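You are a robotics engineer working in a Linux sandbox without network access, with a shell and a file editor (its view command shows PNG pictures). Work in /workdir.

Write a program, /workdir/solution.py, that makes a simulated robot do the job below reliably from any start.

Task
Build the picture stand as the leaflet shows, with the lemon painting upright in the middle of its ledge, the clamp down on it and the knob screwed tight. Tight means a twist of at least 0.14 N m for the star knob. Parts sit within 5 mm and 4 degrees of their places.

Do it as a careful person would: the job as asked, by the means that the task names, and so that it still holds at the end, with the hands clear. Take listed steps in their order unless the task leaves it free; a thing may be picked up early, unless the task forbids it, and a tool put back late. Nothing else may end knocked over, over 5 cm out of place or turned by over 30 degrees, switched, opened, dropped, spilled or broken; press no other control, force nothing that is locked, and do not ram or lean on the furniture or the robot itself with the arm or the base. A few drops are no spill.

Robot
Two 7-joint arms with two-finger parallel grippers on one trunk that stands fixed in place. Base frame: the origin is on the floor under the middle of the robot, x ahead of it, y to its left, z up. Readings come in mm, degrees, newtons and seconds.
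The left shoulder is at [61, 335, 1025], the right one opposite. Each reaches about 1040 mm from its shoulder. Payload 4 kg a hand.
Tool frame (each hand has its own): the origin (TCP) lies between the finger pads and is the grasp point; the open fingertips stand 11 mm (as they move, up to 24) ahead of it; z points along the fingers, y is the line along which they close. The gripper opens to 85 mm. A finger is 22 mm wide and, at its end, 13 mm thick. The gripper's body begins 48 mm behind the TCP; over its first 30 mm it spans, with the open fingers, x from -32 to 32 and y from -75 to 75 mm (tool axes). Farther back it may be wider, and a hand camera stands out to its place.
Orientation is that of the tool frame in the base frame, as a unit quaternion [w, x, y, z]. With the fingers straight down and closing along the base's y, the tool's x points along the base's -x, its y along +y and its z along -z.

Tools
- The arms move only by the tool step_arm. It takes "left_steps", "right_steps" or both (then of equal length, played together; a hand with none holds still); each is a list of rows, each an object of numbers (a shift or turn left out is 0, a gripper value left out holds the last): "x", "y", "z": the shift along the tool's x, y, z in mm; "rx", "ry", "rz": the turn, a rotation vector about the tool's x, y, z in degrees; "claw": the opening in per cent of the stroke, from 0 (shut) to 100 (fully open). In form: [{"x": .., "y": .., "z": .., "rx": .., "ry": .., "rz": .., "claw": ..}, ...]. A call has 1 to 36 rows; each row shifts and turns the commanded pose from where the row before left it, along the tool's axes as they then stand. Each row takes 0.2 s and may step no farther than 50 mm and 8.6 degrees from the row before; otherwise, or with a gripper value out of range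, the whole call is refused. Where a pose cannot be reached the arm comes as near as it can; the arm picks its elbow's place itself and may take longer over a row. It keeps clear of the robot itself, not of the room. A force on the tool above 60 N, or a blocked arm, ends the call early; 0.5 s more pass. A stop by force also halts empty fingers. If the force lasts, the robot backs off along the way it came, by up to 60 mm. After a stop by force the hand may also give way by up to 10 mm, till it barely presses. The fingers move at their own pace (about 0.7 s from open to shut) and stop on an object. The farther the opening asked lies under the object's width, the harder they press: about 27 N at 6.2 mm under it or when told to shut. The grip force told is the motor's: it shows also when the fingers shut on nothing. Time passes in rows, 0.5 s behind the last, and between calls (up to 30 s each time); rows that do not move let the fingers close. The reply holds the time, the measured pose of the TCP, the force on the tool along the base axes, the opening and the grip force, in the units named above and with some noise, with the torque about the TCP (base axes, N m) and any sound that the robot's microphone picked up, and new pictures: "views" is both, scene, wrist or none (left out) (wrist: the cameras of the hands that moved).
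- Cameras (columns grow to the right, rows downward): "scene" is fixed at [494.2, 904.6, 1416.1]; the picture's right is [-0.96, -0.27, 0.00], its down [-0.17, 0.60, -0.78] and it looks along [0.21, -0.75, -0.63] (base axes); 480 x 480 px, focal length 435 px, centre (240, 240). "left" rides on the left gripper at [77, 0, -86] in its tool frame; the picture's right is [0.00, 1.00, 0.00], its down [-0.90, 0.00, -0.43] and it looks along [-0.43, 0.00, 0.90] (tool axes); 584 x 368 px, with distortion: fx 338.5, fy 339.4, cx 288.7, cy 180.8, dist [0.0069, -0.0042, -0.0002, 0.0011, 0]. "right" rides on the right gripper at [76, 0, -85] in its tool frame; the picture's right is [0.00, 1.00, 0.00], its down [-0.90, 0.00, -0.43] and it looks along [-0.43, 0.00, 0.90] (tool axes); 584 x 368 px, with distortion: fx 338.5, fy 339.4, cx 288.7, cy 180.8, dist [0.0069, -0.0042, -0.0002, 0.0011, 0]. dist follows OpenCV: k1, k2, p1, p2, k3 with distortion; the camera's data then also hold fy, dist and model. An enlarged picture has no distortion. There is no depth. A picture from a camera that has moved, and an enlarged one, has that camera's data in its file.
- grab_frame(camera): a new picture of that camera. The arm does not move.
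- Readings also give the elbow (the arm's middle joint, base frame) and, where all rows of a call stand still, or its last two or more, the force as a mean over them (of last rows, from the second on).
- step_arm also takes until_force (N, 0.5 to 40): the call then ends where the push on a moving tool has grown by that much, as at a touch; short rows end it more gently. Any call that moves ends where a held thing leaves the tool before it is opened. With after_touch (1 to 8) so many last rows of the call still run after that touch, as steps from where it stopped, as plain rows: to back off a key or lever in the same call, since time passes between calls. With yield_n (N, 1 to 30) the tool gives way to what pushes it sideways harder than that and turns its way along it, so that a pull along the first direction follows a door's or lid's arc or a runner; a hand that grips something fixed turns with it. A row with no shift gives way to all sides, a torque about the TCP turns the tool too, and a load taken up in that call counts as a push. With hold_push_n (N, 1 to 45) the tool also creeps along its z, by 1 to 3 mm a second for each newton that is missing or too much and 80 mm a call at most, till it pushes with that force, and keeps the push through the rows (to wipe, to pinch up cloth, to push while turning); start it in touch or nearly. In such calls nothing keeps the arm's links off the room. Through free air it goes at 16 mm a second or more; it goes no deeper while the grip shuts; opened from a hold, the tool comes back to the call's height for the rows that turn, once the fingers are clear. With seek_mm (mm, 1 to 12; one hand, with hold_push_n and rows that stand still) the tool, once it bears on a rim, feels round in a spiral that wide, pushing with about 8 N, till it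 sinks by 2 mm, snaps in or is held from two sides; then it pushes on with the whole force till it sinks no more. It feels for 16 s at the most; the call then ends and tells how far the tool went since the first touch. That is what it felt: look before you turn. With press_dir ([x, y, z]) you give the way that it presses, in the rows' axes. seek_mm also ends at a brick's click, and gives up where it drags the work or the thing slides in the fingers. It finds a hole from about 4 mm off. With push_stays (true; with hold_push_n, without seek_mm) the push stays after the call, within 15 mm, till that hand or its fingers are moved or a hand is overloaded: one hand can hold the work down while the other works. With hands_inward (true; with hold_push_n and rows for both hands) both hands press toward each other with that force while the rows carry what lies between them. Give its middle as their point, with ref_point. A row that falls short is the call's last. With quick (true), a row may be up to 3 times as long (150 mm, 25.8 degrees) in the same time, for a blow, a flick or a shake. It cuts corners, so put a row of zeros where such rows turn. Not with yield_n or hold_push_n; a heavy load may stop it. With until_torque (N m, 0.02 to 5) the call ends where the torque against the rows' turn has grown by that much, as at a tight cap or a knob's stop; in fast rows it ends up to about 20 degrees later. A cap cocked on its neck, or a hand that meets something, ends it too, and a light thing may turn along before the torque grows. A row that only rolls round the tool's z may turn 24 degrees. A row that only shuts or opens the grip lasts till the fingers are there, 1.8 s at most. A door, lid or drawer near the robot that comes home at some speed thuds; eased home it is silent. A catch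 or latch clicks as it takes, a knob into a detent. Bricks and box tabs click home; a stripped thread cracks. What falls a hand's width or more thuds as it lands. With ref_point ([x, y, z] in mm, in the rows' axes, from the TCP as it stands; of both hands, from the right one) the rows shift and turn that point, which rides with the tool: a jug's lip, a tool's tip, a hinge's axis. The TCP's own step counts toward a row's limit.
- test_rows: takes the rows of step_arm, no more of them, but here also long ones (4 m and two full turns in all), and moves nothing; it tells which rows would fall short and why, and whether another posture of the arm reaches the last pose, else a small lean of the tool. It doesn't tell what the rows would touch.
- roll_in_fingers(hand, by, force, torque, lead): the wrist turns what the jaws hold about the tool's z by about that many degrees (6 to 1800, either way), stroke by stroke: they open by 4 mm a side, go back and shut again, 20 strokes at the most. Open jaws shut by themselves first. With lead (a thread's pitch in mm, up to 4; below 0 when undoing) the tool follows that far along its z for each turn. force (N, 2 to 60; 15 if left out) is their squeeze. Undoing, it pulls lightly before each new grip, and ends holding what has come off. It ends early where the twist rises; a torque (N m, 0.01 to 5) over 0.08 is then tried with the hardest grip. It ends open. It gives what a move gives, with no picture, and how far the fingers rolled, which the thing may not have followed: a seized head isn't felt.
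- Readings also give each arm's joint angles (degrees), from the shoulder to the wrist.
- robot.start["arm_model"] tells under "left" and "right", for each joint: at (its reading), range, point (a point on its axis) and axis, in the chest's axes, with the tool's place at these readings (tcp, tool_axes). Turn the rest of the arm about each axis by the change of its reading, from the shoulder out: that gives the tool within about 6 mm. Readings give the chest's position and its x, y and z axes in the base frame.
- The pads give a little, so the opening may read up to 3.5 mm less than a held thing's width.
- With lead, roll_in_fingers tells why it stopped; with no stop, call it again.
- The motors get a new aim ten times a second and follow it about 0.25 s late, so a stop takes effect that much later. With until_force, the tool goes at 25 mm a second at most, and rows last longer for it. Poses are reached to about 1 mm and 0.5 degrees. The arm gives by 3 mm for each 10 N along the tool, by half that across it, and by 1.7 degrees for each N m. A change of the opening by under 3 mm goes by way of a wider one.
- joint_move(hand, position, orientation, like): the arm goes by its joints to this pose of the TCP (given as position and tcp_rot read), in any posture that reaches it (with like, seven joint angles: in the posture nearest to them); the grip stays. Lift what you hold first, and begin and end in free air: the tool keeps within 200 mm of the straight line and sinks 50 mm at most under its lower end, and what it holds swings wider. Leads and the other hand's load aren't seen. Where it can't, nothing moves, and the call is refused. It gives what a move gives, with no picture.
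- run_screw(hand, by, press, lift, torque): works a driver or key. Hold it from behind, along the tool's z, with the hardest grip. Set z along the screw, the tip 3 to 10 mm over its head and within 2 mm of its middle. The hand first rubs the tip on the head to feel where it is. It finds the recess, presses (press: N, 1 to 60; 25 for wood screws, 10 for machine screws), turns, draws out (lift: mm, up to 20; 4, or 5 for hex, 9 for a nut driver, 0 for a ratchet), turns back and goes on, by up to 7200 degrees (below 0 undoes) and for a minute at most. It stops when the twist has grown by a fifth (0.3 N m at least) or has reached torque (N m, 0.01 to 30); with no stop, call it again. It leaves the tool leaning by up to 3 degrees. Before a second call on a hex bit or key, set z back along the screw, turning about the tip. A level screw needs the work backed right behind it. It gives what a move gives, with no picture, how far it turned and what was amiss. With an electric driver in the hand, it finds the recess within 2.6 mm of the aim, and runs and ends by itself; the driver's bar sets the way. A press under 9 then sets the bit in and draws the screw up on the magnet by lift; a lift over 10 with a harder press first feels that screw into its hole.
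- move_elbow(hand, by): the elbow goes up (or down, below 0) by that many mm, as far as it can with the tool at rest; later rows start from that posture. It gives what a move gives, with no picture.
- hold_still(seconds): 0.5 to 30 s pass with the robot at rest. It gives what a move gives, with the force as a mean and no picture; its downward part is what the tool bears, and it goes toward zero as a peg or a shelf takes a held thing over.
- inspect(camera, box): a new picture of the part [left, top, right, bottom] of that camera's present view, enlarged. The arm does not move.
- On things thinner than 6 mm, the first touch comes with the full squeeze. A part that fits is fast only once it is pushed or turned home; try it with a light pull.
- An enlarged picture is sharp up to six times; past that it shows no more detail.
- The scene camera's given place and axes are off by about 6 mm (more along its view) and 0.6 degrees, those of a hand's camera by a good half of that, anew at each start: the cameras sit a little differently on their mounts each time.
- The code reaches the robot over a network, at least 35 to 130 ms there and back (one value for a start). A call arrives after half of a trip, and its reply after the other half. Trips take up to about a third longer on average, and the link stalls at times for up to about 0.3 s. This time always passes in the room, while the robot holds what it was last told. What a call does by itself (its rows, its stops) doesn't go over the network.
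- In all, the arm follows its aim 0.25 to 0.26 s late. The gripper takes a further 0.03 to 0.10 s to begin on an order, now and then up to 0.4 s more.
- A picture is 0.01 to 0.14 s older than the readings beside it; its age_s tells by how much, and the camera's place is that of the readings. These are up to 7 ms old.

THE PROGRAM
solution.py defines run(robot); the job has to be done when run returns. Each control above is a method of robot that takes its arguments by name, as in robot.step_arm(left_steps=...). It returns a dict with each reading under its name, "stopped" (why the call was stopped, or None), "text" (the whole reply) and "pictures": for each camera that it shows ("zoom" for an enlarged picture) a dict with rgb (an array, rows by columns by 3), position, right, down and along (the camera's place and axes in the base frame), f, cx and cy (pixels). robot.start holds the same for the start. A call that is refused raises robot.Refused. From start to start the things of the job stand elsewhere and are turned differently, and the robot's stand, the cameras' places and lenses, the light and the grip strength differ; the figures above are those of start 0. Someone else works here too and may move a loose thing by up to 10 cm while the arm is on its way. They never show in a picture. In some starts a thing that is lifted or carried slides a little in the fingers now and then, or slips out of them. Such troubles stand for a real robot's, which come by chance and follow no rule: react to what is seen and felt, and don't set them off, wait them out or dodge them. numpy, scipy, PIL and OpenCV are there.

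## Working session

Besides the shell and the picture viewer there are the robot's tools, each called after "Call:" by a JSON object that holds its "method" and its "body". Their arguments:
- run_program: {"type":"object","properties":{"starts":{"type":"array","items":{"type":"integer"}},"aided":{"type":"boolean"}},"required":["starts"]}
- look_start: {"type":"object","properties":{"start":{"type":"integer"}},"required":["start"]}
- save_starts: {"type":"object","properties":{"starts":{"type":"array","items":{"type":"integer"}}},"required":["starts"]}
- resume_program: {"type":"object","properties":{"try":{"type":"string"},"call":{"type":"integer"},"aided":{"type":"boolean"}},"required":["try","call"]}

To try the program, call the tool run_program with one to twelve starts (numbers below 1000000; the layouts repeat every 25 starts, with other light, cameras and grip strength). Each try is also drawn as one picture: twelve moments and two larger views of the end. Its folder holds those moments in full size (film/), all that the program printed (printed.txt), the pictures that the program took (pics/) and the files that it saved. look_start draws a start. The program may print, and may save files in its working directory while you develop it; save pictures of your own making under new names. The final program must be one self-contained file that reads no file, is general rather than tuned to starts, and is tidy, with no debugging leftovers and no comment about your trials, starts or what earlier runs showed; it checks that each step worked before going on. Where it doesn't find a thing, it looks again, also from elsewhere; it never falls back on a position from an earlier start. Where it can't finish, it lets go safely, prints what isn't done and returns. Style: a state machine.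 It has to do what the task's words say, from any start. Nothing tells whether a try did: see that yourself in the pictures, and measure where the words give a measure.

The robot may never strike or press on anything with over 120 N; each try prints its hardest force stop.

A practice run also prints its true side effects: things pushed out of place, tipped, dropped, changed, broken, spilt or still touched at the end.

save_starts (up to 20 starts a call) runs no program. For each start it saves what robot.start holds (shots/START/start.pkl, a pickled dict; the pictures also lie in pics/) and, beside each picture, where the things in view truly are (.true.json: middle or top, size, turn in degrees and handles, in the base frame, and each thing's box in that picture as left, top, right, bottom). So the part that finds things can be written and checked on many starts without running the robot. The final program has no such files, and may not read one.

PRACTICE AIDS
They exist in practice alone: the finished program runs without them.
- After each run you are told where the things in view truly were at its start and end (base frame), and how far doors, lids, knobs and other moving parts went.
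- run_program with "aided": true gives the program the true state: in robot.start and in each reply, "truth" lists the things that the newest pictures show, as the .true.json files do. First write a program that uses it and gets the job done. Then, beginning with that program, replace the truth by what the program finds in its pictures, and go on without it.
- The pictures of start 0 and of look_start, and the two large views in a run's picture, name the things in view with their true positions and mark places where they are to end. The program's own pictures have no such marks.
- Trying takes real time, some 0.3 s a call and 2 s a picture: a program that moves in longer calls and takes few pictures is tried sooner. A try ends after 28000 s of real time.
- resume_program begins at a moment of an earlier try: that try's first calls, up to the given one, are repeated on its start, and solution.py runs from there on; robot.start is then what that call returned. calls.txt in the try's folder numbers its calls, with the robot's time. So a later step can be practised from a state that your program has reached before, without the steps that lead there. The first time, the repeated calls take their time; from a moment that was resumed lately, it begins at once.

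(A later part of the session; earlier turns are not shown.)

```bash
cd /workdir; cat dev/o_main.py; cat dev/h_parts.py
```

```text
# -------------------------------------------------------- the state machine

PATIENCE = 16
MOVES_PER_PART = 9


class Builder:
    """Each state does one step of the job, checks it and returns the next state."""

    def __init__(self, robot):
        self.cell = Cell(robot)
        self.parts = self.cell.parts
        self.eyes, self.planner = Eyes(self.cell), Planner(self.cell)
        self.hands = Hands(self.cell, self.eyes)
        self.site = self.plan = None
        self.awkward, self.troubles = [], []
        self.tight, self.moves = False, Counter()

    def work(self, state):
        while state:
            dev_state(self, state)  # DEV
            try:
                state = state()
            except Exception as trouble:
                print(f"Trouble: {trouble}")
                dev_trouble(trouble)  # DEV
                self.troubles.append(trouble)
                state = self.recover if len(self.troubles) < PATIENCE else self.give_up

    def next_part(self):
        return next((self.parts[name] for name in ORDER if not self.parts[name].fitted), None)

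    def adopt(self, plan):
        """Takes up a plan, unless there is none or its part has been moved too often."""
        if plan is None or self.moves[plan.part.name] >= MOVES_PER_PART:
            return False
        self.plan = plan
        self.moves[plan.part.name] += 1
        return True

    def survey(self):
        pictures = self.eyes.survey(float(bool(self.troubles)))
        self.eyes.learn_room(pictures)
        self.eyes.find(pictures)
        return self.search

    def search(self):
        """Looks for what is missing: on the stand, round where it was, then all over the table."""
        eyes, room, base, part = self.eyes, self.cell.room, self.parts["base"], self.next_part()
        room.clutter = max(room.clutter, 60.0 * bool(eyes.missing()))
        if part in eyes.missing() and part.upset and part.name in SETTLING and base.pose is not None:
            if part.last_seen is not None and np.linalg.norm((part.last_seen - base.pose[:3, 3])[:2]) < 130.0:
                eyes.find_on_stand(part, eyes.look_at_stand())
        for part in eyes.missing():
            if part.pose is None and part.last_seen is not None:
                pictures = eyes.look_about(part.last_seen)
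                eyes.review(pictures)
                eyes.find(pictures, part.last_seen)
        for variety in (0.5, 1.0, 1.0):
            if eyes.missing():
                pictures = eyes.survey(variety)
                eyes.review(pictures)
                for part in eyes.missing():
                    part.upset = True
                eyes.find(pictures)
        if any(part.name != "block" for part in eyes.missing()):
            print("Cannot find the " + " and the ".join(part.name for part in eyes.missing()))
            return self.give_up
        room.clutter = 0.0
        if self.plan and self.plan.arm.load:
            return self.choose_way
        return self.choose_site if self.site is None else self.choose_move

    def choose_site(self):
        self.site, self.awkward = self.planner.choose_site()
        return self.choose_move

    def choose_move(self):
        base, planner, part = self.parts["base"], self.planner, self.next_part()
        if part is None:
            if not self.tight:
                return self.tighten
            return self.finish if close_to(self.cell.drawn, np.eye(4), 45.0, 27.5) else self.push_back
        if part.stuck:
            plan = planner.fitting_on(part)
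        elif self.awkward:
            plan = planner.relay(self.awkward[-1], self.site)
        elif part.name == "mast" and not close_to(base.pose, self.site, 10.0, 4.0):
            plan = planner.move(base, base.pose, [(way_down(self.site), 0.0)])
        else:
            plan = planner.fitting(part, part.pose) or planner.relay(part, base.pose)
        if not self.adopt(plan):
            print(f"No way to go on with the {part.name}")
            return self.give_up
        if part.stuck:
            return self.take_again
        return self.draw_near if plan.purpose == "draw" else self.take

    def draw_near(self):
        self.hands.draw_near(self.plan)
        return self.choose_move

    def take(self):
        self.hands.take(self.plan)
        return self.carry

    def take_again(self):
        self.hands.grasp(self.plan)
        self.hands.watch_over(self.plan)
        return self.insert

    def choose_way(self):
        plan = self.plan
        ways = self.planner.ways_in(plan.part) if plan.fits else self.planner.ways_down(plan)
        return self.carry if self.planner.onward(plan, ways) else self.put_back

    def carry(self):
        self.hands.bring(self.plan)
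        if not self.plan.fits:
            return self.set_down
        return self.start_thread if self.plan.part.name == "knob" else self.insert

    def set_down(self):
        if over_the_block(self.plan.part, self.plan.way[-1], self.parts["block"]):
            self.hands.set_in_block(self.plan)
        else:
            self.hands.set_down(self.plan)
        if self.plan.part in self.awkward:
            self.awkward.remove(self.plan.part)
        return self.search

    def put_back(self):
        self.hands.put_back(self.plan)
        return self.search

    def insert(self):
        self.hands.insert(self.plan)
        self.hands.let_go(self.plan)
        self.hands.check_seat(self.plan.part)
        return self.choose_move

    def start_thread(self):
        self.hands.start_thread(self.plan)
        self.hands.leave_in_thread(self.plan)
        return self.tighten

    def tighten(self):
        self.hands.tighten(self.plan)
        self.tight = True
        return self.choose_move

    def push_back(self):
        if not self.adopt(self.planner.pushing_back(self.parts["rest"])):
            print("Not done: the painting's rest is not back at its place")
            return self.finish
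        self.hands.push_back(self.plan)
        return self.choose_move

    def recover(self):
        if self.cell.arms[0].table_colour is None:
            return self.survey
        trouble, plan = self.troubles[-1], self.plan
        if plan:
            plan.part.shun(plan.grasp)
            self.hands.back_out(plan)
        if isinstance(trouble, Moved):
            self.cell.lose(trouble.part)
        if plan and plan.arm.load and isinstance(trouble, BadHold):
            return self.put_back
        return self.search

    def finish(self):
        """Looks the stand over once more and takes the hands clear."""
        bodies = self.eyes.measure(self.eyes.look_at_stand())
        amiss = [part.name for part in (self.parts["painting"], self.parts["clamp"]) if bodies[part].seen > 150.0
                 and not (bodies[part].support > 0.3 and self.eyes.in_place(part, part.pose))]
        for arm in self.cell.arms:
            self.cell.park(arm)
        print("Not seen at its place: " + ", ".join(amiss) if amiss else "The stand is built and the knob is tight")
        return None

    def give_up(self):
        """Lays down what is held, takes the hands clear and tells what is left to do."""
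        plan, steps = self.plan, []
        if plan:
            steps = [partial(self.hands.back_out, plan), lambda: plan.arm.load and self.hands.put_back(plan)]
        for step in steps + [partial(self.cell.park, arm) for arm in self.cell.arms]:
            try:
                step()
            except Exception as trouble:
                print(f"Trouble: {trouble}")
        left = [f"fitting the {name}" for name in ORDER if not self.parts[name].fitted]
        print("Not done: " + ", ".join(left + ["tightening the knob"] * (not self.tight) or ["the last check"]))
        return None


ORDER = ("mast", "right post", "left post", "ledge", "rail", "painting", "clamp", "knob")
BEAM = shift(0.0, -22.5, 46.0) @ turn(EX, -12.0)
MORTISE = 28.0
MAST_TOP = 290.0 - MORTISE
POST_SPACING = 90.0
INSERT = shift(0.0, -17.0, 36.0) @ turn(EX, 90.0)
STAR = (29.0, 42.7)
STUD = 12.5
KNOB_ON_ITS_SIDE = shift(0.0, -20.0, 2.65) @ turn(EX, -70.3)
IN_REST = shift(z=6.0)
IN_BLOCK = shift(z=19.0 - STUD)


def base_shape():
    s = Shape()
    for k in (1, -1):
        s.block((k * 114.2, k * 135.8, -102.3, 102.3, 0, 38), 3.0)
    s.block((-117, 117, 62.3, 87.5, 9.5, 29), 3.0)
    s.block((-114, 114, -30, 22, -33.8, 0), T=BEAM)
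    s.hole(0, 0, 14.0, 7.0, 1, BEAM)
    for k in (1, -1):
        s.hole(k * POST_SPACING, 0, 10.0, 8.0, 1, BEAM)
    return s.finish()


def mast_shape():
    s = Shape()
    s.block((-14, 14, -7, 7, 0, 273.5))
    s.taper([(273.5, 14, 7), (283.3, 12.3, 5.4), (290, 7.5, 3.5)])
    s.rows = s.rows[np.abs(s.rows[:, 2] - 272.5) > 0.01]
    return s.finish()


def post_shape():
    s = Shape()
    s.block((-10, 10, -8, 8, 0, 163))
    s.block((-6, 6, -5, 5, 163, 181))
    return s.finish()


def ledge_shape():
    s = Shape()
    s.block((-110, 110, -44, -9.2, 0, 13))
    s.block((-110, 110, -44, -35, 12.99, 21))
    s.block((-26, 26, -13.9, 16.7, 0, 36))
    s.hole(0, 36, 14.45, 7.4, 1)
    s.hole(0, 0, 14.45, 7.4, -1)
    return s.finish()


def rail_shape():
    s = Shape()
    s.block((-110, 110, -14, 14, 0, 18))
    for z, up in ((18, 1), (0, -1)):
        s.hole(0, z, 14.45, 7.45, up)
        for k in (1, -1):
            s.hole(k * POST_SPACING, z, 6.45, 5.4, up)
    return s.finish()


def painting_shape():
    s = Shape()
    s.block((-100, 100, -8.6, 8.6, 0, 160), 0.6)
    return s.finish()


def clamp_shape():
    s = Shape()
    s.block((-25, 25, -16.5, 16.4, 0, 54))
    s.block((-25, 25, -42.4, -16.5, 0, 9))
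    s.block((-25, 25, -42.4, -33.3, -8, 0))
    s.hole(0, 54, 14.5, 7.35, 1)
    s.hole(0, 0, 14.5, 7.35, -1)
    s.ring(INSERT, 5.4)
    s.ring(INSERT, 3.2, True)
    return s.finish()


def knob_shape():
    s = Shape()
    s.rod(3.0, 0, STUD)
    s.rod(7.0, STUD, STAR[0])
    s.ring(shift(z=STUD) @ turn(EX, 180), 7.0, rounding=0.45)
    a = np.radians(np.arange(12) * 30.0)
    star = np.tile([15.6, 12.1], 6)[:, None] * np.c_[np.cos(a), np.sin(a), 0 * a]
    s.outline(star + STAR[1] * EZ, EZ, 1.0)
    s.outline(star[::-1] + STAR[0] * EZ, -EZ, 1.0)
    for k in range(0, 12, 2):
        s.edge(star[k] + STAR[0] * EZ, star[k] + STAR[1] * EZ, unit(np.cross(star[k] - star[k - 1], EZ)),
               unit(np.cross(star[k + 1] - star[k], EZ)), 2.0)
    for k in range(3):
        s.block((-7, 7, -12, 12, *STAR), T=turn(EZ, 60 * k), edges=False)
    return s.finish()


def rest_shape():
    s = Shape()
    for k in (1, -1):
        s.block((-60, 60, k * 9.2, k * 35, 0, 22))
    s.block((-60, 60, -9.2, 9.2, 0, 5.7), edges=False)
    return s.finish()


def block_shape():
    s = Shape()
    s.block((-30, 30, -30, 30, 0, 19))
    s.ring(shift(z=19), 3.6, True)
    s.finish()
    s.boxes = Boxes.of([(-30, 30, 3 * k, 30 * k, 0, 19) for k in (1, -1)])
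    return s


class Grip:
    """Tool poses, in a part's frame, that close on two opposite faces of it; the span is one box or several."""

    def __init__(self, shape, span, axis, anchors, cost, T=np.eye(4),
                 depths=(1.0, 3.0, 5.0, 9.0, 14.0), angles=np.arange(0.0, 360.0, 15.0)):
        low, high = np.moveaxis(np.array(span, float).reshape(-1, 3, 2), 2, 0)
        self.width = high[0, axis] - low[0, axis]
        closing, tip = np.eye(3)[axis], fingertip(self.width)
        turns = np.array([tool_frame((0, 0, 0), rot(closing, a) @ np.roll(closing, 1), side * closing)
                          for a in angles for side in (1, -1)])
        t, a, d = (g.ravel() for g in np.meshgrid(range(len(turns)), range(len(anchors)), depths))
        poses = turns[t]
        poses[:, :3, 3] = np.array(anchors, float)[a] + poses[:, :3, 2] * (d - tip)[:, None]
        pad = np.array([(x, 0, tip - z, 1) for x in np.linspace(-9, 9, 5) for z in np.linspace(1.5, 34.5, 12)])
        spots = (poses @ pad.T)[:, :3].transpose(0, 2, 1)[:, :, None]
        area = 13.2 * ((spots > low) & (spots < high)).all(3).any(2).sum(1)
        poses = T @ poses
        hand = Boxes.join([hand_boxes(self.width + 12.0), knuckle_boxes(self.width + 3.0)])
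        room = np.minimum(*(gap(hand.at(poses @ shift(z=-back)), shape.boxes, 10.0) for back in (0.0, 20.0)))
        keep = (area > 110.0) & (room > 2.5)
        self.poses = poses[keep]
        self.cost = (50.0 * np.maximum(0.0, 1.0 - area / 330.0) + np.broadcast_to(cost, len(anchors))[a])[keep]


def stick_grips(shape, half_x, half_y, length, best):
    heights = np.arange(55.0, length - 20.0, 15.0)
    span, anchors = (-half_x, half_x, -half_y, half_y, 0, length), heights[:, None] * EZ
    return [Grip(shape, span, axis, anchors, 0.15 * np.abs(heights - best) + 10.0 * axis,
                 depths=(-3.0, -1.0, 1.0, 3.0, 5.0, 10.0)) for axis in (0, 1)]


def base_grips(shape):
    places = np.arange(-80.0, 81.0, 20.0)
    return [Grip(shape, (-114, 114, -30, 22, -34, 0), 1, [(x, -4, -17) for x in places],
                 0.4 * np.abs(places), BEAM, depths=(3.0, 7.0, 11.0))]


def ledge_grips(shape):
    places = np.array([-95.0, -75.0, -55.0, 55.0, 75.0, 95.0])
    sleeve = [(0, y, z) for y in (-6, 0, 6) for z in (18, 24, 29)]
    return [Grip(shape, (-26, 26, -13.9, 16.7, 0, 36), 0, sleeve, 0.0, depths=(3.0, 8.0, 13.0)),
            Grip(shape, (-110, 110, -44, -9.2, 0, 13), 1, [(x, -26.6, 6.5) for x in places], 0.3 * np.abs(places)),
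            Grip(shape, (-110, 110, -44, -35, 0, 21), 2, [(x, -30, 10.5) for x in places], 0.4 * np.abs(places))]


def rail_grips(shape):
    places = np.arange(-90.0, 91.0, 15.0)
    return [Grip(shape, (-110, 110, -14, 14, 0, 18), axis, [(x, 0, 9) for x in places],
                 0.15 * np.abs(places), depths=(-6.0, -2.0, 1.0, 3.5, 6.0, 11.0)) for axis in (1, 2)]


def painting_grips(shape):
    rim = [(x, 0, z) for x in np.arange(-90.0, 91.0, 15.0) for z in (8, 152)]
    rim += [(x, 0, z) for x in (-92, 92) for z in np.arange(20.0, 141.0, 20.0)]
    return [Grip(shape, (-100, 100, -8.6, 8.6, 0, 160), 1, rim, [0.25 * abs(x) for x, _, _ in rim],
                 depths=(3.0, 7.0, 12.0))]


def clamp_grips(shape):
    span, depths = (-25, 25, -16.5, 16.4, 0, 54), (3.0, 8.0, 13.0)
    side = [span, (-25, 25, -42.4, -16.5, 0, 9), (-25, 25, -42.4, -33.3, -8, 0)]
    anchors = [(0, 0, 18), (0, 0, 27), (0, 0, 36), (0, -9, 21), (0, -9, 13), (0, -15, 8)]
    return [Grip(shape, side, 0, anchors, (2.0, 0.0, 2.0, 6.0, 8.0, 12.0), depths=depths),
            Grip(shape, span, 1, [(x, 0, 34) for x in (-10, 0, 10)], 15.0, depths=depths),
            Grip(shape, span, 2, [(x, 0, 27) for x in (-10, 0, 10)], 15.0, depths=depths)]


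def knob_grips(shape):
    """Across two sides of the star, across two of its points, and across the neck."""
    kinds = (((-9, 9, -13.5, 13.5, *STAR), 36.0, 0.0, 0, (2.0, 6.0)),
             ((-13, 13, -15, 15, *STAR), 35.0, 20.0, 30, (0.0, 2.0, 5.0)),
             ((-9, 9, -7, 7, STUD, STAR[0]), 17.0, 20.0, 30, (0.0, 2.0, 5.0)))
    return [Grip(shape, span, 1, [height * EZ], cost, turn(EZ, a + roll), depths)
            for span, height, cost, roll, depths in kinds for a in (0, 60, 120)]


class Part:
    """A thing on the table: its model, its place in the stand and what is known of it.

    The seat is given in the beam's frame, and the entry is the lift above the seat at which the
    part first meets the stand. Twins are the turns that leave it the same.
    """

    def __init__(self, name, shape, material, usual, grips=None, seat=None, entry=0.0, twins=()):
        self.name, self.shape, self.material, self.seat, self.entry = name, shape, material, seat, entry
        self.grips = grips(shape) if grips else []
        self.twins = self.lookalikes = [np.eye(4), *twins]
        self.rests = [moved(usual, -apply(usual, shape.middle) * (1, 1, 0))]
        self.rests += [T for T in shape.resting_poses(self.twins)
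                       if all(T[2, :3] @ (usual @ twin)[2, :3] < 0.97 for twin in self.twins)]
        self.layings = self.rests
        self.pose = self.hold = self.last_seen = None
        self.fitted = self.stuck = self.upset = False

    def boxes(self):
        return self.shape.boxes.at(self.pose)

    def shun(self, grasp):
        """Makes a grasp that led to a trouble, and those much like it, dearer."""
        for grip in self.grips:
            off = inv(grasp) @ grip.poses
            grip.cost += 20.0 * ((np.linalg.norm(off[:, :3, 3], axis=1) < 4.0) & (off[:, 2, 2] > 0.99))


def in_its_rest(part, pose):
    return part.name == "painting" and pose[2, 2] > 0.99 and abs((pose @ inv(IN_REST))[2, 3] - TABLE_HEIGHT) < 3.0


def over_the_block(part, pose, block):
    """Whether it is the knob, upright with its stud at the hole of the block."""
    return (part.name == "knob" and pose[2, 2] > 0.95 and block.pose is not None
            and np.linalg.norm((pose - block.pose)[:2, 3]) < 15.0)


def stood_up(painting):
    """The upright pose of a painting that leans in the play of its rest."""
    return frame(apply(painting, 8.0 * EZ) - 8.0 * EZ, rot(EZ, heading(painting)))


def rest_under(painting):
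    return stood_up(painting) @ inv(IN_REST)


def half_turns(height):
    return [turn(EZ, 180)] + [shift(z=height) @ turn(axis, 180) for axis in (EX, EY)]


def make_parts():
    upright, lying, clamp_seat = np.eye(4), turn(EX, -90), shift(z=173.0)
    parts = [Part("base", base_shape(), "beech", upright, base_grips),
             Part("mast", mast_shape(), "beech", shift(z=7) @ lying, lambda s: stick_grips(s, 14, 7, 273, 100),
                  shift(z=-MORTISE), MORTISE, [turn(EZ, 180)])]
    parts += [Part(f"{side} post", post_shape(), "beech", shift(z=8) @ lying,
                   lambda s: stick_grips(s, 10, 8, 163, 85), shift(x, 0, -MORTISE), MORTISE, [turn(EZ, 180)])
              for side, x in (("right", POST_SPACING), ("left", -POST_SPACING))]
    parts += [Part("ledge", ledge_shape(), "beech", upright, ledge_grips, shift(), MAST_TOP),
              Part("rail", rail_shape(), "beech", upright, rail_grips, shift(z=163.0 - MORTISE), 127.0,
                   half_turns(18.0)),
              Part("painting", painting_shape(), "canvas", IN_REST, painting_grips, shift(0, -24.0, 13.0), 23.0),
              Part("clamp", clamp_shape(), "beech", shift(z=16.4) @ lying, clamp_grips, clamp_seat, MAST_TOP - 173.0),
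              Part("knob", knob_shape(), "plastic", upright, knob_grips, clamp_seat @ INSERT, 0.0,
                   [turn(EZ, a) for a in range(60, 360, 60)]),
              Part("rest", rest_shape(), "walnut", upright, twins=[turn(EZ, 180)]),
              Part("block", block_shape(), "walnut", upright, twins=[turn(EZ, a) for a in (90, 180, 270)])]
    parts = {part.name: part for part in parts}
    parts["painting"].lookalikes = [np.eye(4)] + half_turns(160.0)
    parts["knob"].rests[-1] = KNOB_ON_ITS_SIDE
    return parts
```

```bash
cd /workdir; cat dev/n_hands.py
```

```text
# ------------------------------------------------------------ handling parts

NUDGES = ((0.0, 0.0), (0.0, 0.0), (0.0, -0.9), (0.0, 0.9), (0.9, 0.0), (-0.9, 0.0))
LIGHT_PUSH = 2.5
ON_THE_MAST = ("ledge", "rail", "clamp")
TENON_TOP = 18.0
ROLLING_HAND = Boxes.of([(-60, 60, -60, 60, -160, -100)], 45.0)
THREAD = 10.3
TORQUE = 0.35
FINGERS_OFF_CLAMP = 27.5


class Hands:
    """Takes parts, lays them down and fits them."""

    def __init__(self, cell, eyes):
        self.cell, self.eyes, self.parts = cell, eyes, cell.parts

    def make_way(self, arm, track):
        """Parks the other arm if it stands near the track."""
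        other, sweep = self.cell.rig.other(arm), swept(arm, track)
        if gap(other.boxes().at(np.eye(4)[None]), sweep, 60.0)[0] < 60.0:
            self.cell.park(other, sweep)

    def check_grip(self, plan):
        if not plan.width - 4.5 < plan.arm.opening < plan.width + 4.5:
            raise BadHold(f"the fingers stand at {plan.arm.opening:.0f} mm on the {plan.part.name}")

    def approach(self, plan):
        """Brings the open fingers round the part; returns the rest of the tool's path."""
        arm, part, planned = plan.arm, plan.part, plan.part.pose
        self.make_way(arm, plan.take_track)
        self.cell.travel(arm, plan.take_track[0])
        arm.grip(plan.opening)
        arm.way_out = [arm.pose]
        for k in (1, 2):
            self.still_there(part, arm)
            path = part.pose @ inv(planned) @ plan.take_path
            if arm.line(path[k], pace=4.0, rest=2, until_force=6.0):
                self.cell.lose(part)
                raise Trouble(f"the fingers met something on their way to the {part.name}")
        self.still_there(part, arm)
        path = part.pose @ inv(planned) @ plan.take_path[2:]
        if difference(arm.pose, path[0])[0] > 0.8:
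            arm.line(path[0], pace=2.0, until_force=6.0)
        return path[1:]

    def still_there(self, part, arm):
        if not self.eyes.confirm(part, [self.cell.picture(arm)]):
            self.cell.lose(part)
            raise Trouble(f"the {part.name} is no longer where it was")

    def grasp(self, plan):
        """Closes the fingers on the part; returns the rest of the tool's path."""
        arm, part = plan.arm, plan.part
        path = self.approach(plan)
        arm.grip(0.0)
        self.check_grip(plan)
        arm.load, part.hold, part.stuck = part, inv(plan.grasp), False
        return path

    def take(self, plan):
        arm, path = plan.arm, self.grasp(plan)
        arm.way_out = list(path)
        if arm.line(path[0], pace=4.0, until_force=16.0) or arm.line(path[1], pace=8.0):
            raise Trouble(f"the {plan.part.name} did not come up")
        arm.way_out = []
        self.check_grip(plan)

    def draw_near(self, plan):
        """Slides the painting in its rest to where it can be lifted out upright."""
        arm, painting, rest = plan.arm, plan.part, self.parts["rest"]
        planned = painting.pose
        path = self.approach(plan)
        goal, self.cell.touched = stood_up(painting.pose @ inv(planned) @ plan.way[-1]), rest_under(painting.pose)

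        def go(poses, opening):
            stopped = arm.line(*poses, pace=3.0, until_force=10.0)
            arm.way_out = [arm.pose @ shift(z=-55.0)]
            if stopped:
                self.cell.lose(painting)
                raise Trouble("the painting's rest does not slide")
            arm.grip(opening)

        go(path[:1], plan.width + 26.0)
        go(path[1:2], plan.width + 13.0)
        go(path[2:3], 0.0)
        self.check_grip(plan)
        go(raised(path[3:8], 0.7), plan.width + 13.0)
        go(path[8:9], plan.width + 26.0)
        go(path[9:10], plan.opening)
        arm.line(*path[10:], pace=4.0, until_force=8.0)
        arm.way_out, painting.pose, rest.pose = [], goal, rest_under(goal)
        self.still_there(painting, arm)
        self.cell.note_rest(rest_under(painting.pose))

    def push_back(self, plan):
        """Pushes the empty rest toward its place and looks where it has got to."""
        arm, rest, path = plan.arm, plan.part, plan.take_path
        self.make_way(arm, plan.take_track)
        self.cell.travel(arm, plan.take_track[0])
        arm.grip(0.0)
        stopped = arm.line(path[2], pace=4.0, until_force=5.0) or arm.line(*path[3:-2], pace=2.5, until_force=8.0)
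        arm.line(arm.pose @ shift(z=-60.0), pace=8.0)
        arm.grip(60.0)
        pictures, step = [self.cell.picture(arm)], inv(rest.pose) @ plan.way[-1]
        guesses = [rest.pose @ shift(y=a * step[1, 3]) @ turn(EZ, b * heading(step))
                   for a, b in itertools.product((0.0, 0.4, 0.7, 1.0, 1.3), (0.0, 0.5, 0.8, 1.1, 1.4, 1.7))]
        body = max((refit(rest, T, pictures, self.cell.things(rest), 9.0) for T in guesses),
                   key=lambda body: body.support + body.weakest)
        dev_confirm(self.eyes, rest, body, pictures)  # DEV
        self.cell.touched = rest.pose
        self.cell.note_rest(body.pose if borne_out(body) else plan.way[-1])
        if stopped:
            raise Trouble("the painting's rest cannot be pushed back")

    def let_go(self, plan):
        """Opens the fingers and draws them back."""
        arm, part = plan.arm, plan.part
        part.pose, part.hold, arm.load = arm.pose @ part.hold, None, None
        arm.way_out = [arm.pose @ shift(z=-60.0)]
        arm.grip(plan.width + SLACK)
        if arm.line(arm.pose @ shift(z=-25.0), pace=4.0, until_force=6.0) or arm.line(*arm.way_out, pace=10.0):
            raise Trouble(f"the fingers caught on something when leaving the {part.name}")
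        arm.way_out = []

    def back_out(self, plan):
        """After a trouble: notes a part that has left the fingers, and takes the hand into free air."""
        arm, part = plan.arm, plan.part
        arm.wait(1.0)
        if arm.load and arm.opening < plan.width - 4.5:
            part.pose, arm.load = arm.pose @ part.hold, None
            self.cell.lose(part, upset=True)
            arm.way_out = [arm.pose @ shift(z=-60.0)] if arm.way_out else []
        if arm.way_out and not arm.load and arm.opening < plan.opening - 3.0:
            arm.grip(plan.opening)
        way, arm.way_out, arm.aim = arm.way_out, [], arm.pose
        if way:
            arm.line(*way, pace=4.0, until_force=15.0)

    def sights(self, plan):
        """The points that the other hand's camera should have in view while the part is put in place."""
        part = plan.part
        if not plan.fits:
            return np.concatenate([part.shape.boxes.at(T).corners() for T in (plan.way[0], plan.way[-1])])
        sides = np.array(list(itertools.product((-1, 1), (-1, 1), (0, 1)))) * (32.0, 22.0, 25.0)
        return np.concatenate([apply(self.aim_of(part, h), sides) for h in (2.0, part.entry + 8.0)]
                              + [self.joint_points(part, part.entry / 2)])

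    def sweep(self, plan):
        """The room that the arm takes up while it puts the part in place."""
        groups = [swept(plan.arm, plan.put_track, plan.width + SLACK)]
        if plan.fits and plan.part.name == "knob":
            groups.append(ROLLING_HAND.at(plan.way[-1] @ plan.grasp))
        return Boxes.join(groups)

    def watch_over(self, plan):
        """Takes the other hand's camera to where it sees the part being put in place; tells whether it could."""
        across = (plan.way[-1] @ plan.grasp)[:3, 1]
        if plan.fits and plan.part.name == "knob":
            across = self.parts["base"].pose[:3, 0]
        return self.eyes.watch(self.cell.rig.other(plan.arm), self.sights(plan),
                               lambda direction: 1.0 - abs(direction @ across), self.sweep(plan))

    def bring(self, plan):
        """Brings the held part to the start of its way, with the other hand's camera watching."""
        arm, eye = plan.arm, self.cell.rig.other(plan.arm)
        watching = self.watch_over(plan) and eye.pose[:3, 3].tolist()
        if not watching:
            self.make_way(arm, plan.put_track)
        elif plan.fits:
            self.eyes.measure([self.cell.picture(eye)])
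        self.cell.travel(arm, plan.put_track[0])
        self.check_grip(plan)
        if not watching or np.linalg.norm(eye.pose[:3, 3] - watching) > 20.0:
            self.watch_over(plan)

    def set_down(self, plan):
        arm, part, place = plan.arm, plan.part, plan.way[-1]
        part.hold = self.eyes.rough_hold(arm, arm.pose, [self.cell.picture(a) for a in self.cell.arms])
        self.check_slide(plan)
        tool, arm.way_out = place @ inv(part.hold), [arm.pose]
        arm.settle(raised(tool, LIFT - 5.0))
        stopped = arm.line(raised(tool, 6.0), pace=4.0, until_force=5.0)
        if stopped or not arm.line(raised(tool, -5.0), pace=1.0, until_force=3.0):
            raise Trouble(f"the {part.name} did not come down on the table")
        self.check_grip(plan)
        self.let_go(plan)
        part.pose = place
        if not self.eyes.confirm(part, [self.cell.picture(a) for a in self.cell.arms]):
            self.cell.lose(part, upset=True)

    def set_in_block(self, plan):
        """Stands the knob in the hole of its block."""
        arm, knob, block, eye = plan.arm, plan.part, self.parts["block"], self.cell.rig.other(plan.arm)

        def tool_at(*place):
            aim = block.pose @ IN_BLOCK @ shift(*place)
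            return aim @ turn(EZ, heading(inv(aim) @ arm.pose @ knob.hold)) @ inv(knob.hold)

        def look():
            points = apply(block.pose, list(itertools.product((-35.0, 35.0), (-35.0, 35.0), (0.0, 70.0))))
            pictures = [self.cell.picture(arm), self.cell.picture(eye), self.cell.picture(eye, points)]
            self.eyes.measure(pictures, arm, holder=block)

        look()
        arm.way_out = [arm.pose]
        for x, y in NUDGES:
            arm.settle(tool_at(0.0, 0.0, STUD + 8.0))
            look()
            arm.settle(tool_at(x, y, STUD + 3.0))
            arm.line(tool_at(x, y, 0.5), pace=0.5, until_force=2.5)
            self.check_grip(plan)
            height = (inv(block.pose @ IN_BLOCK) @ arm.pose @ knob.hold)[2, 3]
            print("    in block", round(height, 1), arm.force)  # DEV
            if height < 5.0:
                self.let_go(plan)
                return self.eyes.place(knob, knob.pose)
        raise Trouble("the knob does not go into its block")

    def put_back(self, plan):
        """Lowers the part, however it sits in the fingers, where it was taken from."""
        arm = plan.arm
        self.make_way(arm, plan.take_track)
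        self.cell.travel(arm, plan.take_track[-1])
        arm.way_out = [arm.pose]
        arm.line(raised(arm.pose, -LIFT - 12.0), pace=2.0, until_force=4.0)
        self.let_go(plan)
        self.cell.lose(plan.part, upset=True)

    def check_slide(self, plan):
        distance, angle = difference(inv(plan.part.hold), plan.grasp)
        if distance > 9.0 or angle > 7.0:
            raise Trouble(f"the {plan.part.name} has slid in the fingers")

    def aim_of(self, part, height):
        """The pose that the part should have at a height over its seat, on the stand as last measured."""
        beam, parts = self.parts["base"].pose @ BEAM, self.parts
        if part.name == "knob":
            return parts["clamp"].pose @ INSERT @ shift(z=height)
        if part.name == "painting":
            ledge = frame(parts["ledge"].pose[:3, 3], beam[:3, :3])
            yaw = heading(inv(beam) @ parts["ledge"].pose)
            return ledge @ turn(EZ, yaw) @ part.seat @ shift(0.0, -np.interp(height, (12, 30), (0.4, 4.0)), height)
        if part.name not in ON_THE_MAST:
            return beam @ part.seat @ shift(z=height)
        mast = parts["mast"].pose @ shift(z=MORTISE)
        mast = mast @ turn(EZ, -heading(inv(beam) @ mast))
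        if part.name == "ledge":
            mast = between(beam, mast, np.interp(height, (170.0, 230.0), (0.0, 1.0)))
        aim = mast @ part.seat @ shift(z=height)
        if part.name == "rail" and height < 40.0:
            right, left = (apply(inv(aim) @ parts[name].pose, 181.0 * EZ) for name in ("right post", "left post"))
            yaw = np.degrees(np.arctan2(*(right - left)[1::-1]))
            aim = aim @ shift(*(right + left)[:2] / 2) @ turn(EZ, yaw)
        return aim

    def joint_points(self, part, height):
        """Points round the joint that the part meets next, when it is at that height."""
        wide = part.name == "painting" or (part.name in ("ledge", "rail") and height < part.entry)
        x = 112.0 if wide else 34.0
        return apply(self.aim_of(part, height), list(itertools.product((-x, x), (-22.0, 22.0), (-35.0, 30.0))))

    def height_of(self, arm):
        part = arm.load
        return (inv(self.aim_of(part, 0.0)) @ arm.pose @ part.hold)[2, 3]

    def look_at_joint(self, plan, twice=False):
        """Measures the stand and the held part; twice, the other hand also looks from a second side."""
        arm, eye = plan.arm, self.cell.rig.other(plan.arm)
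        points = self.joint_points(plan.part, self.height_of(arm))
        pictures = [self.cell.picture(arm), self.cell.picture(eye), self.cell.picture(eye, points)]
        first = unit(points.mean(0) - pictures[1].pose[:3, 3])
        if twice and self.eyes.watch(eye, points, lambda d: (d @ first) ** 2, self.sweep(plan)):
            pictures += [self.cell.picture(eye), self.cell.picture(eye, points)]
        self.eyes.measure(pictures, arm)

    def relabel(self, plan):
        """Names the held part's sides so that it ends at its seat, not at a twin of it."""
        part, tool = plan.part, plan.way[-1] @ plan.grasp
        seat = self.parts["base"].pose @ BEAM @ part.seat
        twin = min(part.twins, key=lambda twin: difference(tool @ part.hold @ twin, seat)[1])
        part.hold, plan.grasp, plan.way = part.hold @ twin, inv(twin) @ plan.grasp, [T @ twin for T in plan.way]

    def tool_at(self, arm, height, x=0.0, y=0.0, yaw=0.0):
        """The tool pose that has the held part at a height over its seat, and a little off if so asked."""
        return self.aim_of(arm.load, height) @ shift(x, y) @ turn(EZ, yaw) @ inv(arm.load.hold)

    def lower(self, plan, height, pace, force):
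        """Lowers the held part along its way; tells whether it got to that height unhindered."""
        arm, start = plan.arm, self.height_of(plan.arm)
        goals = [self.tool_at(arm, h) for h in np.linspace(start, height, int(abs(start - height) / 20.0) + 3)[1:]]
        stopped = arm.line(*goals, pace=pace, until_force=force)
        arm.take_up(self.aim_of(plan.part, 0.0)[:3, 2])
        self.check_grip(plan)
        print("    at", plan.part.name, round(self.height_of(arm), 1), bool(stopped), arm.force)  # DEV
        return not stopped

    def feel_in(self, plan, mouth):
        """Circles wider and wider under a light push till the part sinks past the mouth; tells whether it did."""
        arm, angles = plan.arm, np.linspace(0.0, 2.0 * np.pi, 13)
        down = -arm.pose[:3, :3].T @ self.aim_of(plan.part, 0.0)[:3, 2]
        for radius in (0.8, 1.3, 1.8, 2.3, 2.8):
            height = self.height_of(arm)
            circle = [self.tool_at(arm, height, radius * np.cos(a), radius * np.sin(a), 0.3 * radius * np.sin(2.0 * a))
                      for a in angles + 4.0 * radius]
            arm.line(*circle, self.tool_at(arm, height), hold_push_n=LIGHT_PUSH, press_dir=down.tolist())
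            self.check_grip(plan)
            print("    felt", radius, round(self.height_of(arm), 1), arm.force)  # DEV
            if self.height_of(arm) < mouth - 5.0:
                return True
        return False

    def pass_mouth(self, plan, mouth):
        """Takes the part from over the mouth of a joint into it, looking anew whenever it is held up."""
        arm, close_fit = plan.arm, mouth < 30.0 and plan.part.name != "painting"
        for attempt in range(4):
            arm.settle(self.tool_at(arm, mouth + 8.0))
            self.look_at_joint(plan, twice=close_fit or attempt > 0)
            self.check_slide(plan)
            arm.settle(self.tool_at(arm, mouth + 3.5))
            if self.lower(plan, mouth - (7.0 if close_fit else 20.0), 0.5 if close_fit else 1.0, 3.5):
                return
            if self.feel_in(plan, mouth if close_fit else mouth - 13.0):
                return
            up = self.aim_of(plan.part, 0.0)[:3, 2]
            arm.line(moved(arm.pose, (mouth + 8.0 - self.height_of(arm)) * up), pace=2.0)
        raise Trouble(f"the {plan.part.name} does not go in")

    def insert(self, plan):
        """Lowers the held part through each of its joints to its seat."""
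        arm, part = plan.arm, plan.part
        self.relabel(plan)
        self.look_at_joint(plan)
        self.check_slide(plan)
        arm.way_out = [self.tool_at(arm, part.entry + 9.0), self.tool_at(arm, part.entry + 32.0)]
        for mouth in [part.entry] + [TENON_TOP] * (part.name == "rail"):
            if self.height_of(arm) > mouth - 5.0:
                if mouth < part.entry:
                    self.slide_to(plan, mouth + 8.0)
                self.pass_mouth(plan, mouth)
        self.slide_to(plan, 0.0)

    def slide_to(self, plan, height):
        """Slides the part on down to a height; where it binds, it is lined up anew."""
        arm = plan.arm
        for attempt in range(5):
            free = self.height_of(arm) < height + 8.0 or self.lower(plan, height + 4.0, 2.0, 6.0)
            if free or self.height_of(arm) < height + 9.0:
                self.lower(plan, height if height else -2.5, 0.7, 5.0)
            felt = self.height_of(arm) - height
            if height and felt < 3.0:
                return
            self.look_at_joint(plan)
            seen = self.height_of(arm) - height
            if min(seen, (felt + seen) / 2) < 2.0 + 0.6 * attempt:
                return
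            self.check_slide(plan)
            arm.line(self.tool_at(arm, self.height_of(arm) + 2.0), pace=1.0, until_force=6.0)
        raise Trouble(f"the {plan.part.name} does not go home")

    def on_axis(self, arm, height, roll=0.0):
        """The tool pose that holds the knob in line with the insert, rolled on from how it is now."""
        aim = self.aim_of(arm.load, height)
        return aim @ turn(EZ, heading(inv(aim) @ arm.pose @ arm.load.hold) - roll) @ inv(arm.load.hold)

    def start_thread(self, plan):
        """Sets the knob's stud into the insert and turns it till the thread holds it against a light pull."""
        arm = plan.arm
        self.look_at_joint(plan)
        self.check_slide(plan)
        arm.way_out = [arm.pose]
        for x, y in NUDGES:
            arm.line(self.on_axis(arm, 14.0), pace=3.0, until_force=8.0)
            arm.line(*(self.on_axis(arm, 14.0, roll) for roll in np.linspace(0.0, -160.0 - arm.roll, 16)))
            arm.way_out = [arm.pose]
            for height in (8.0, 3.0):
                arm.settle(self.on_axis(arm, height))
                self.look_at_joint(plan)
            nudge = self.aim_of(arm.load, 0.0)[:3, :3] @ (x, y, 0.0)
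            arm.settle(moved(self.on_axis(arm, 2.5), nudge))
            stopped = arm.line(moved(self.on_axis(arm, -4.0), nudge), pace=0.4, until_force=2.5)
            self.check_grip(plan)
            print("    touch", bool(stopped), round(self.height_of(arm), 1), arm.force)  # DEV
            if stopped and self.height_of(arm) > -2.5:
                continue
            for _ in range(2):
                arm.line(*(self.on_axis(arm, self.height_of(arm), roll) for roll in np.linspace(0.0, 160.0, 28)[1:]),
                         hold_push_n=3.0)
            print("    turned", round(self.height_of(arm), 1), arm.force)  # DEV
            held = arm.line(arm.pose @ shift(z=-5.0), pace=0.4, until_force=4.5)
            self.look_at_joint(plan)
            print("    pull", bool(held), round(self.height_of(arm), 1), arm.force)  # DEV
            if self.height_of(arm) < -3.5:
                return
        raise Trouble("the knob's thread does not take")

    def knob_height(self, arm):
        """Looks how far the stud's tip stands over the mouth of the insert."""
        knob, eye = self.parts["knob"], self.cell.rig.other(arm)
        points = self.joint_points(knob, 0.0)
        pictures = [self.cell.picture(arm), self.cell.picture(eye), self.cell.picture(eye, points)]
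        poses = [self.aim_of(knob, height) @ turn(EZ, roll) for height in (-6.0, -9.5) for roll in (0, 15, 30, 45)]
        bodies = [Body(knob.shape, T, Freedom(T, (1.5, 1.5, 3.0, 0.5, 0.5, 10.0))) for T in poses]
        for body in bodies:
            fit_bodies([body], pictures, self.cell.things(knob), 4.0)
        knob.pose = max(bodies, key=lambda body: body.support + body.weakest).pose
        if not borne_out(self.eyes.measure(pictures)[knob]):
            self.cell.lose(knob, upset=True)
            raise Trouble("the knob is not to be seen in the clamp")
        return (inv(self.aim_of(knob, 0.0)) @ knob.pose)[2, 3]

    def leave_in_thread(self, plan):
        arm, knob = plan.arm, plan.part
        knob.pose, knob.hold, knob.fitted, arm.load = arm.pose @ knob.hold, None, True, None
        arm.way_out = [arm.pose @ shift(z=-60.0)]
        arm.grip(plan.width + SLACK)

    def tighten(self, plan):
        """Rolls the knob on in the fingers till it bears on the mast with the torque asked."""
        arm, knob = plan.arm, plan.part
        if not arm.way_out:
            self.watch_over(plan)
            self.cell.travel(arm, plan.put_track[-1])
        self.knob_height(arm)
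        for _ in range(8):
            axis = self.aim_of(knob, FINGERS_OFF_CLAMP + fingertip(plan.width))
            star = apply(inv(axis) @ knob.pose, STAR[1] * EZ)
            tool = tool_frame(apply(axis, star * (1, 1, 0)), -axis[:3, 2], arm.pose[:3, 1])
            arm.way_out = [tool @ shift(z=-60.0)]
            if arm.line(tool, pace=3.0, until_force=6.0):
                raise Trouble("the fingers met something on their way to the knob")
            stopped = arm.rig.call("roll_in_fingers", hand=arm.name, by=900.0, force=15.0, torque=TORQUE, lead=0.1)
            arm.aim, arm.way_out = arm.pose, [arm.pose @ shift(z=-60.0)]
            height = self.knob_height(arm)
            print("    height", round(height, 2), stopped)  # DEV
            if stopped and "torque" in stopped and height < 1.5 - THREAD:
                arm.line(*arm.way_out, pace=4.0, until_force=6.0)
                arm.way_out = []
                return
        raise Trouble("the knob does not come tight")

    def check_seat(self, part):
        """Looks whether the part that was just let go sits at its place."""
        part.pose, part.fitted = settled(part, self.parts["base"].pose)[0], True
        body = self.eyes.measure([self.cell.picture(arm) for arm in self.cell.arms], fresh=[part])[part]
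        print("    seated", part.name, np.round(difference(part.pose, self.parts["base"].pose @ BEAM @ part.seat), 1))  # DEV
        if not (borne_out(body) and self.eyes.in_place(part, part.pose)):
            self.cell.lose(part, upset=True)
            raise Trouble(f"the {part.name} is not seen at its place")
```

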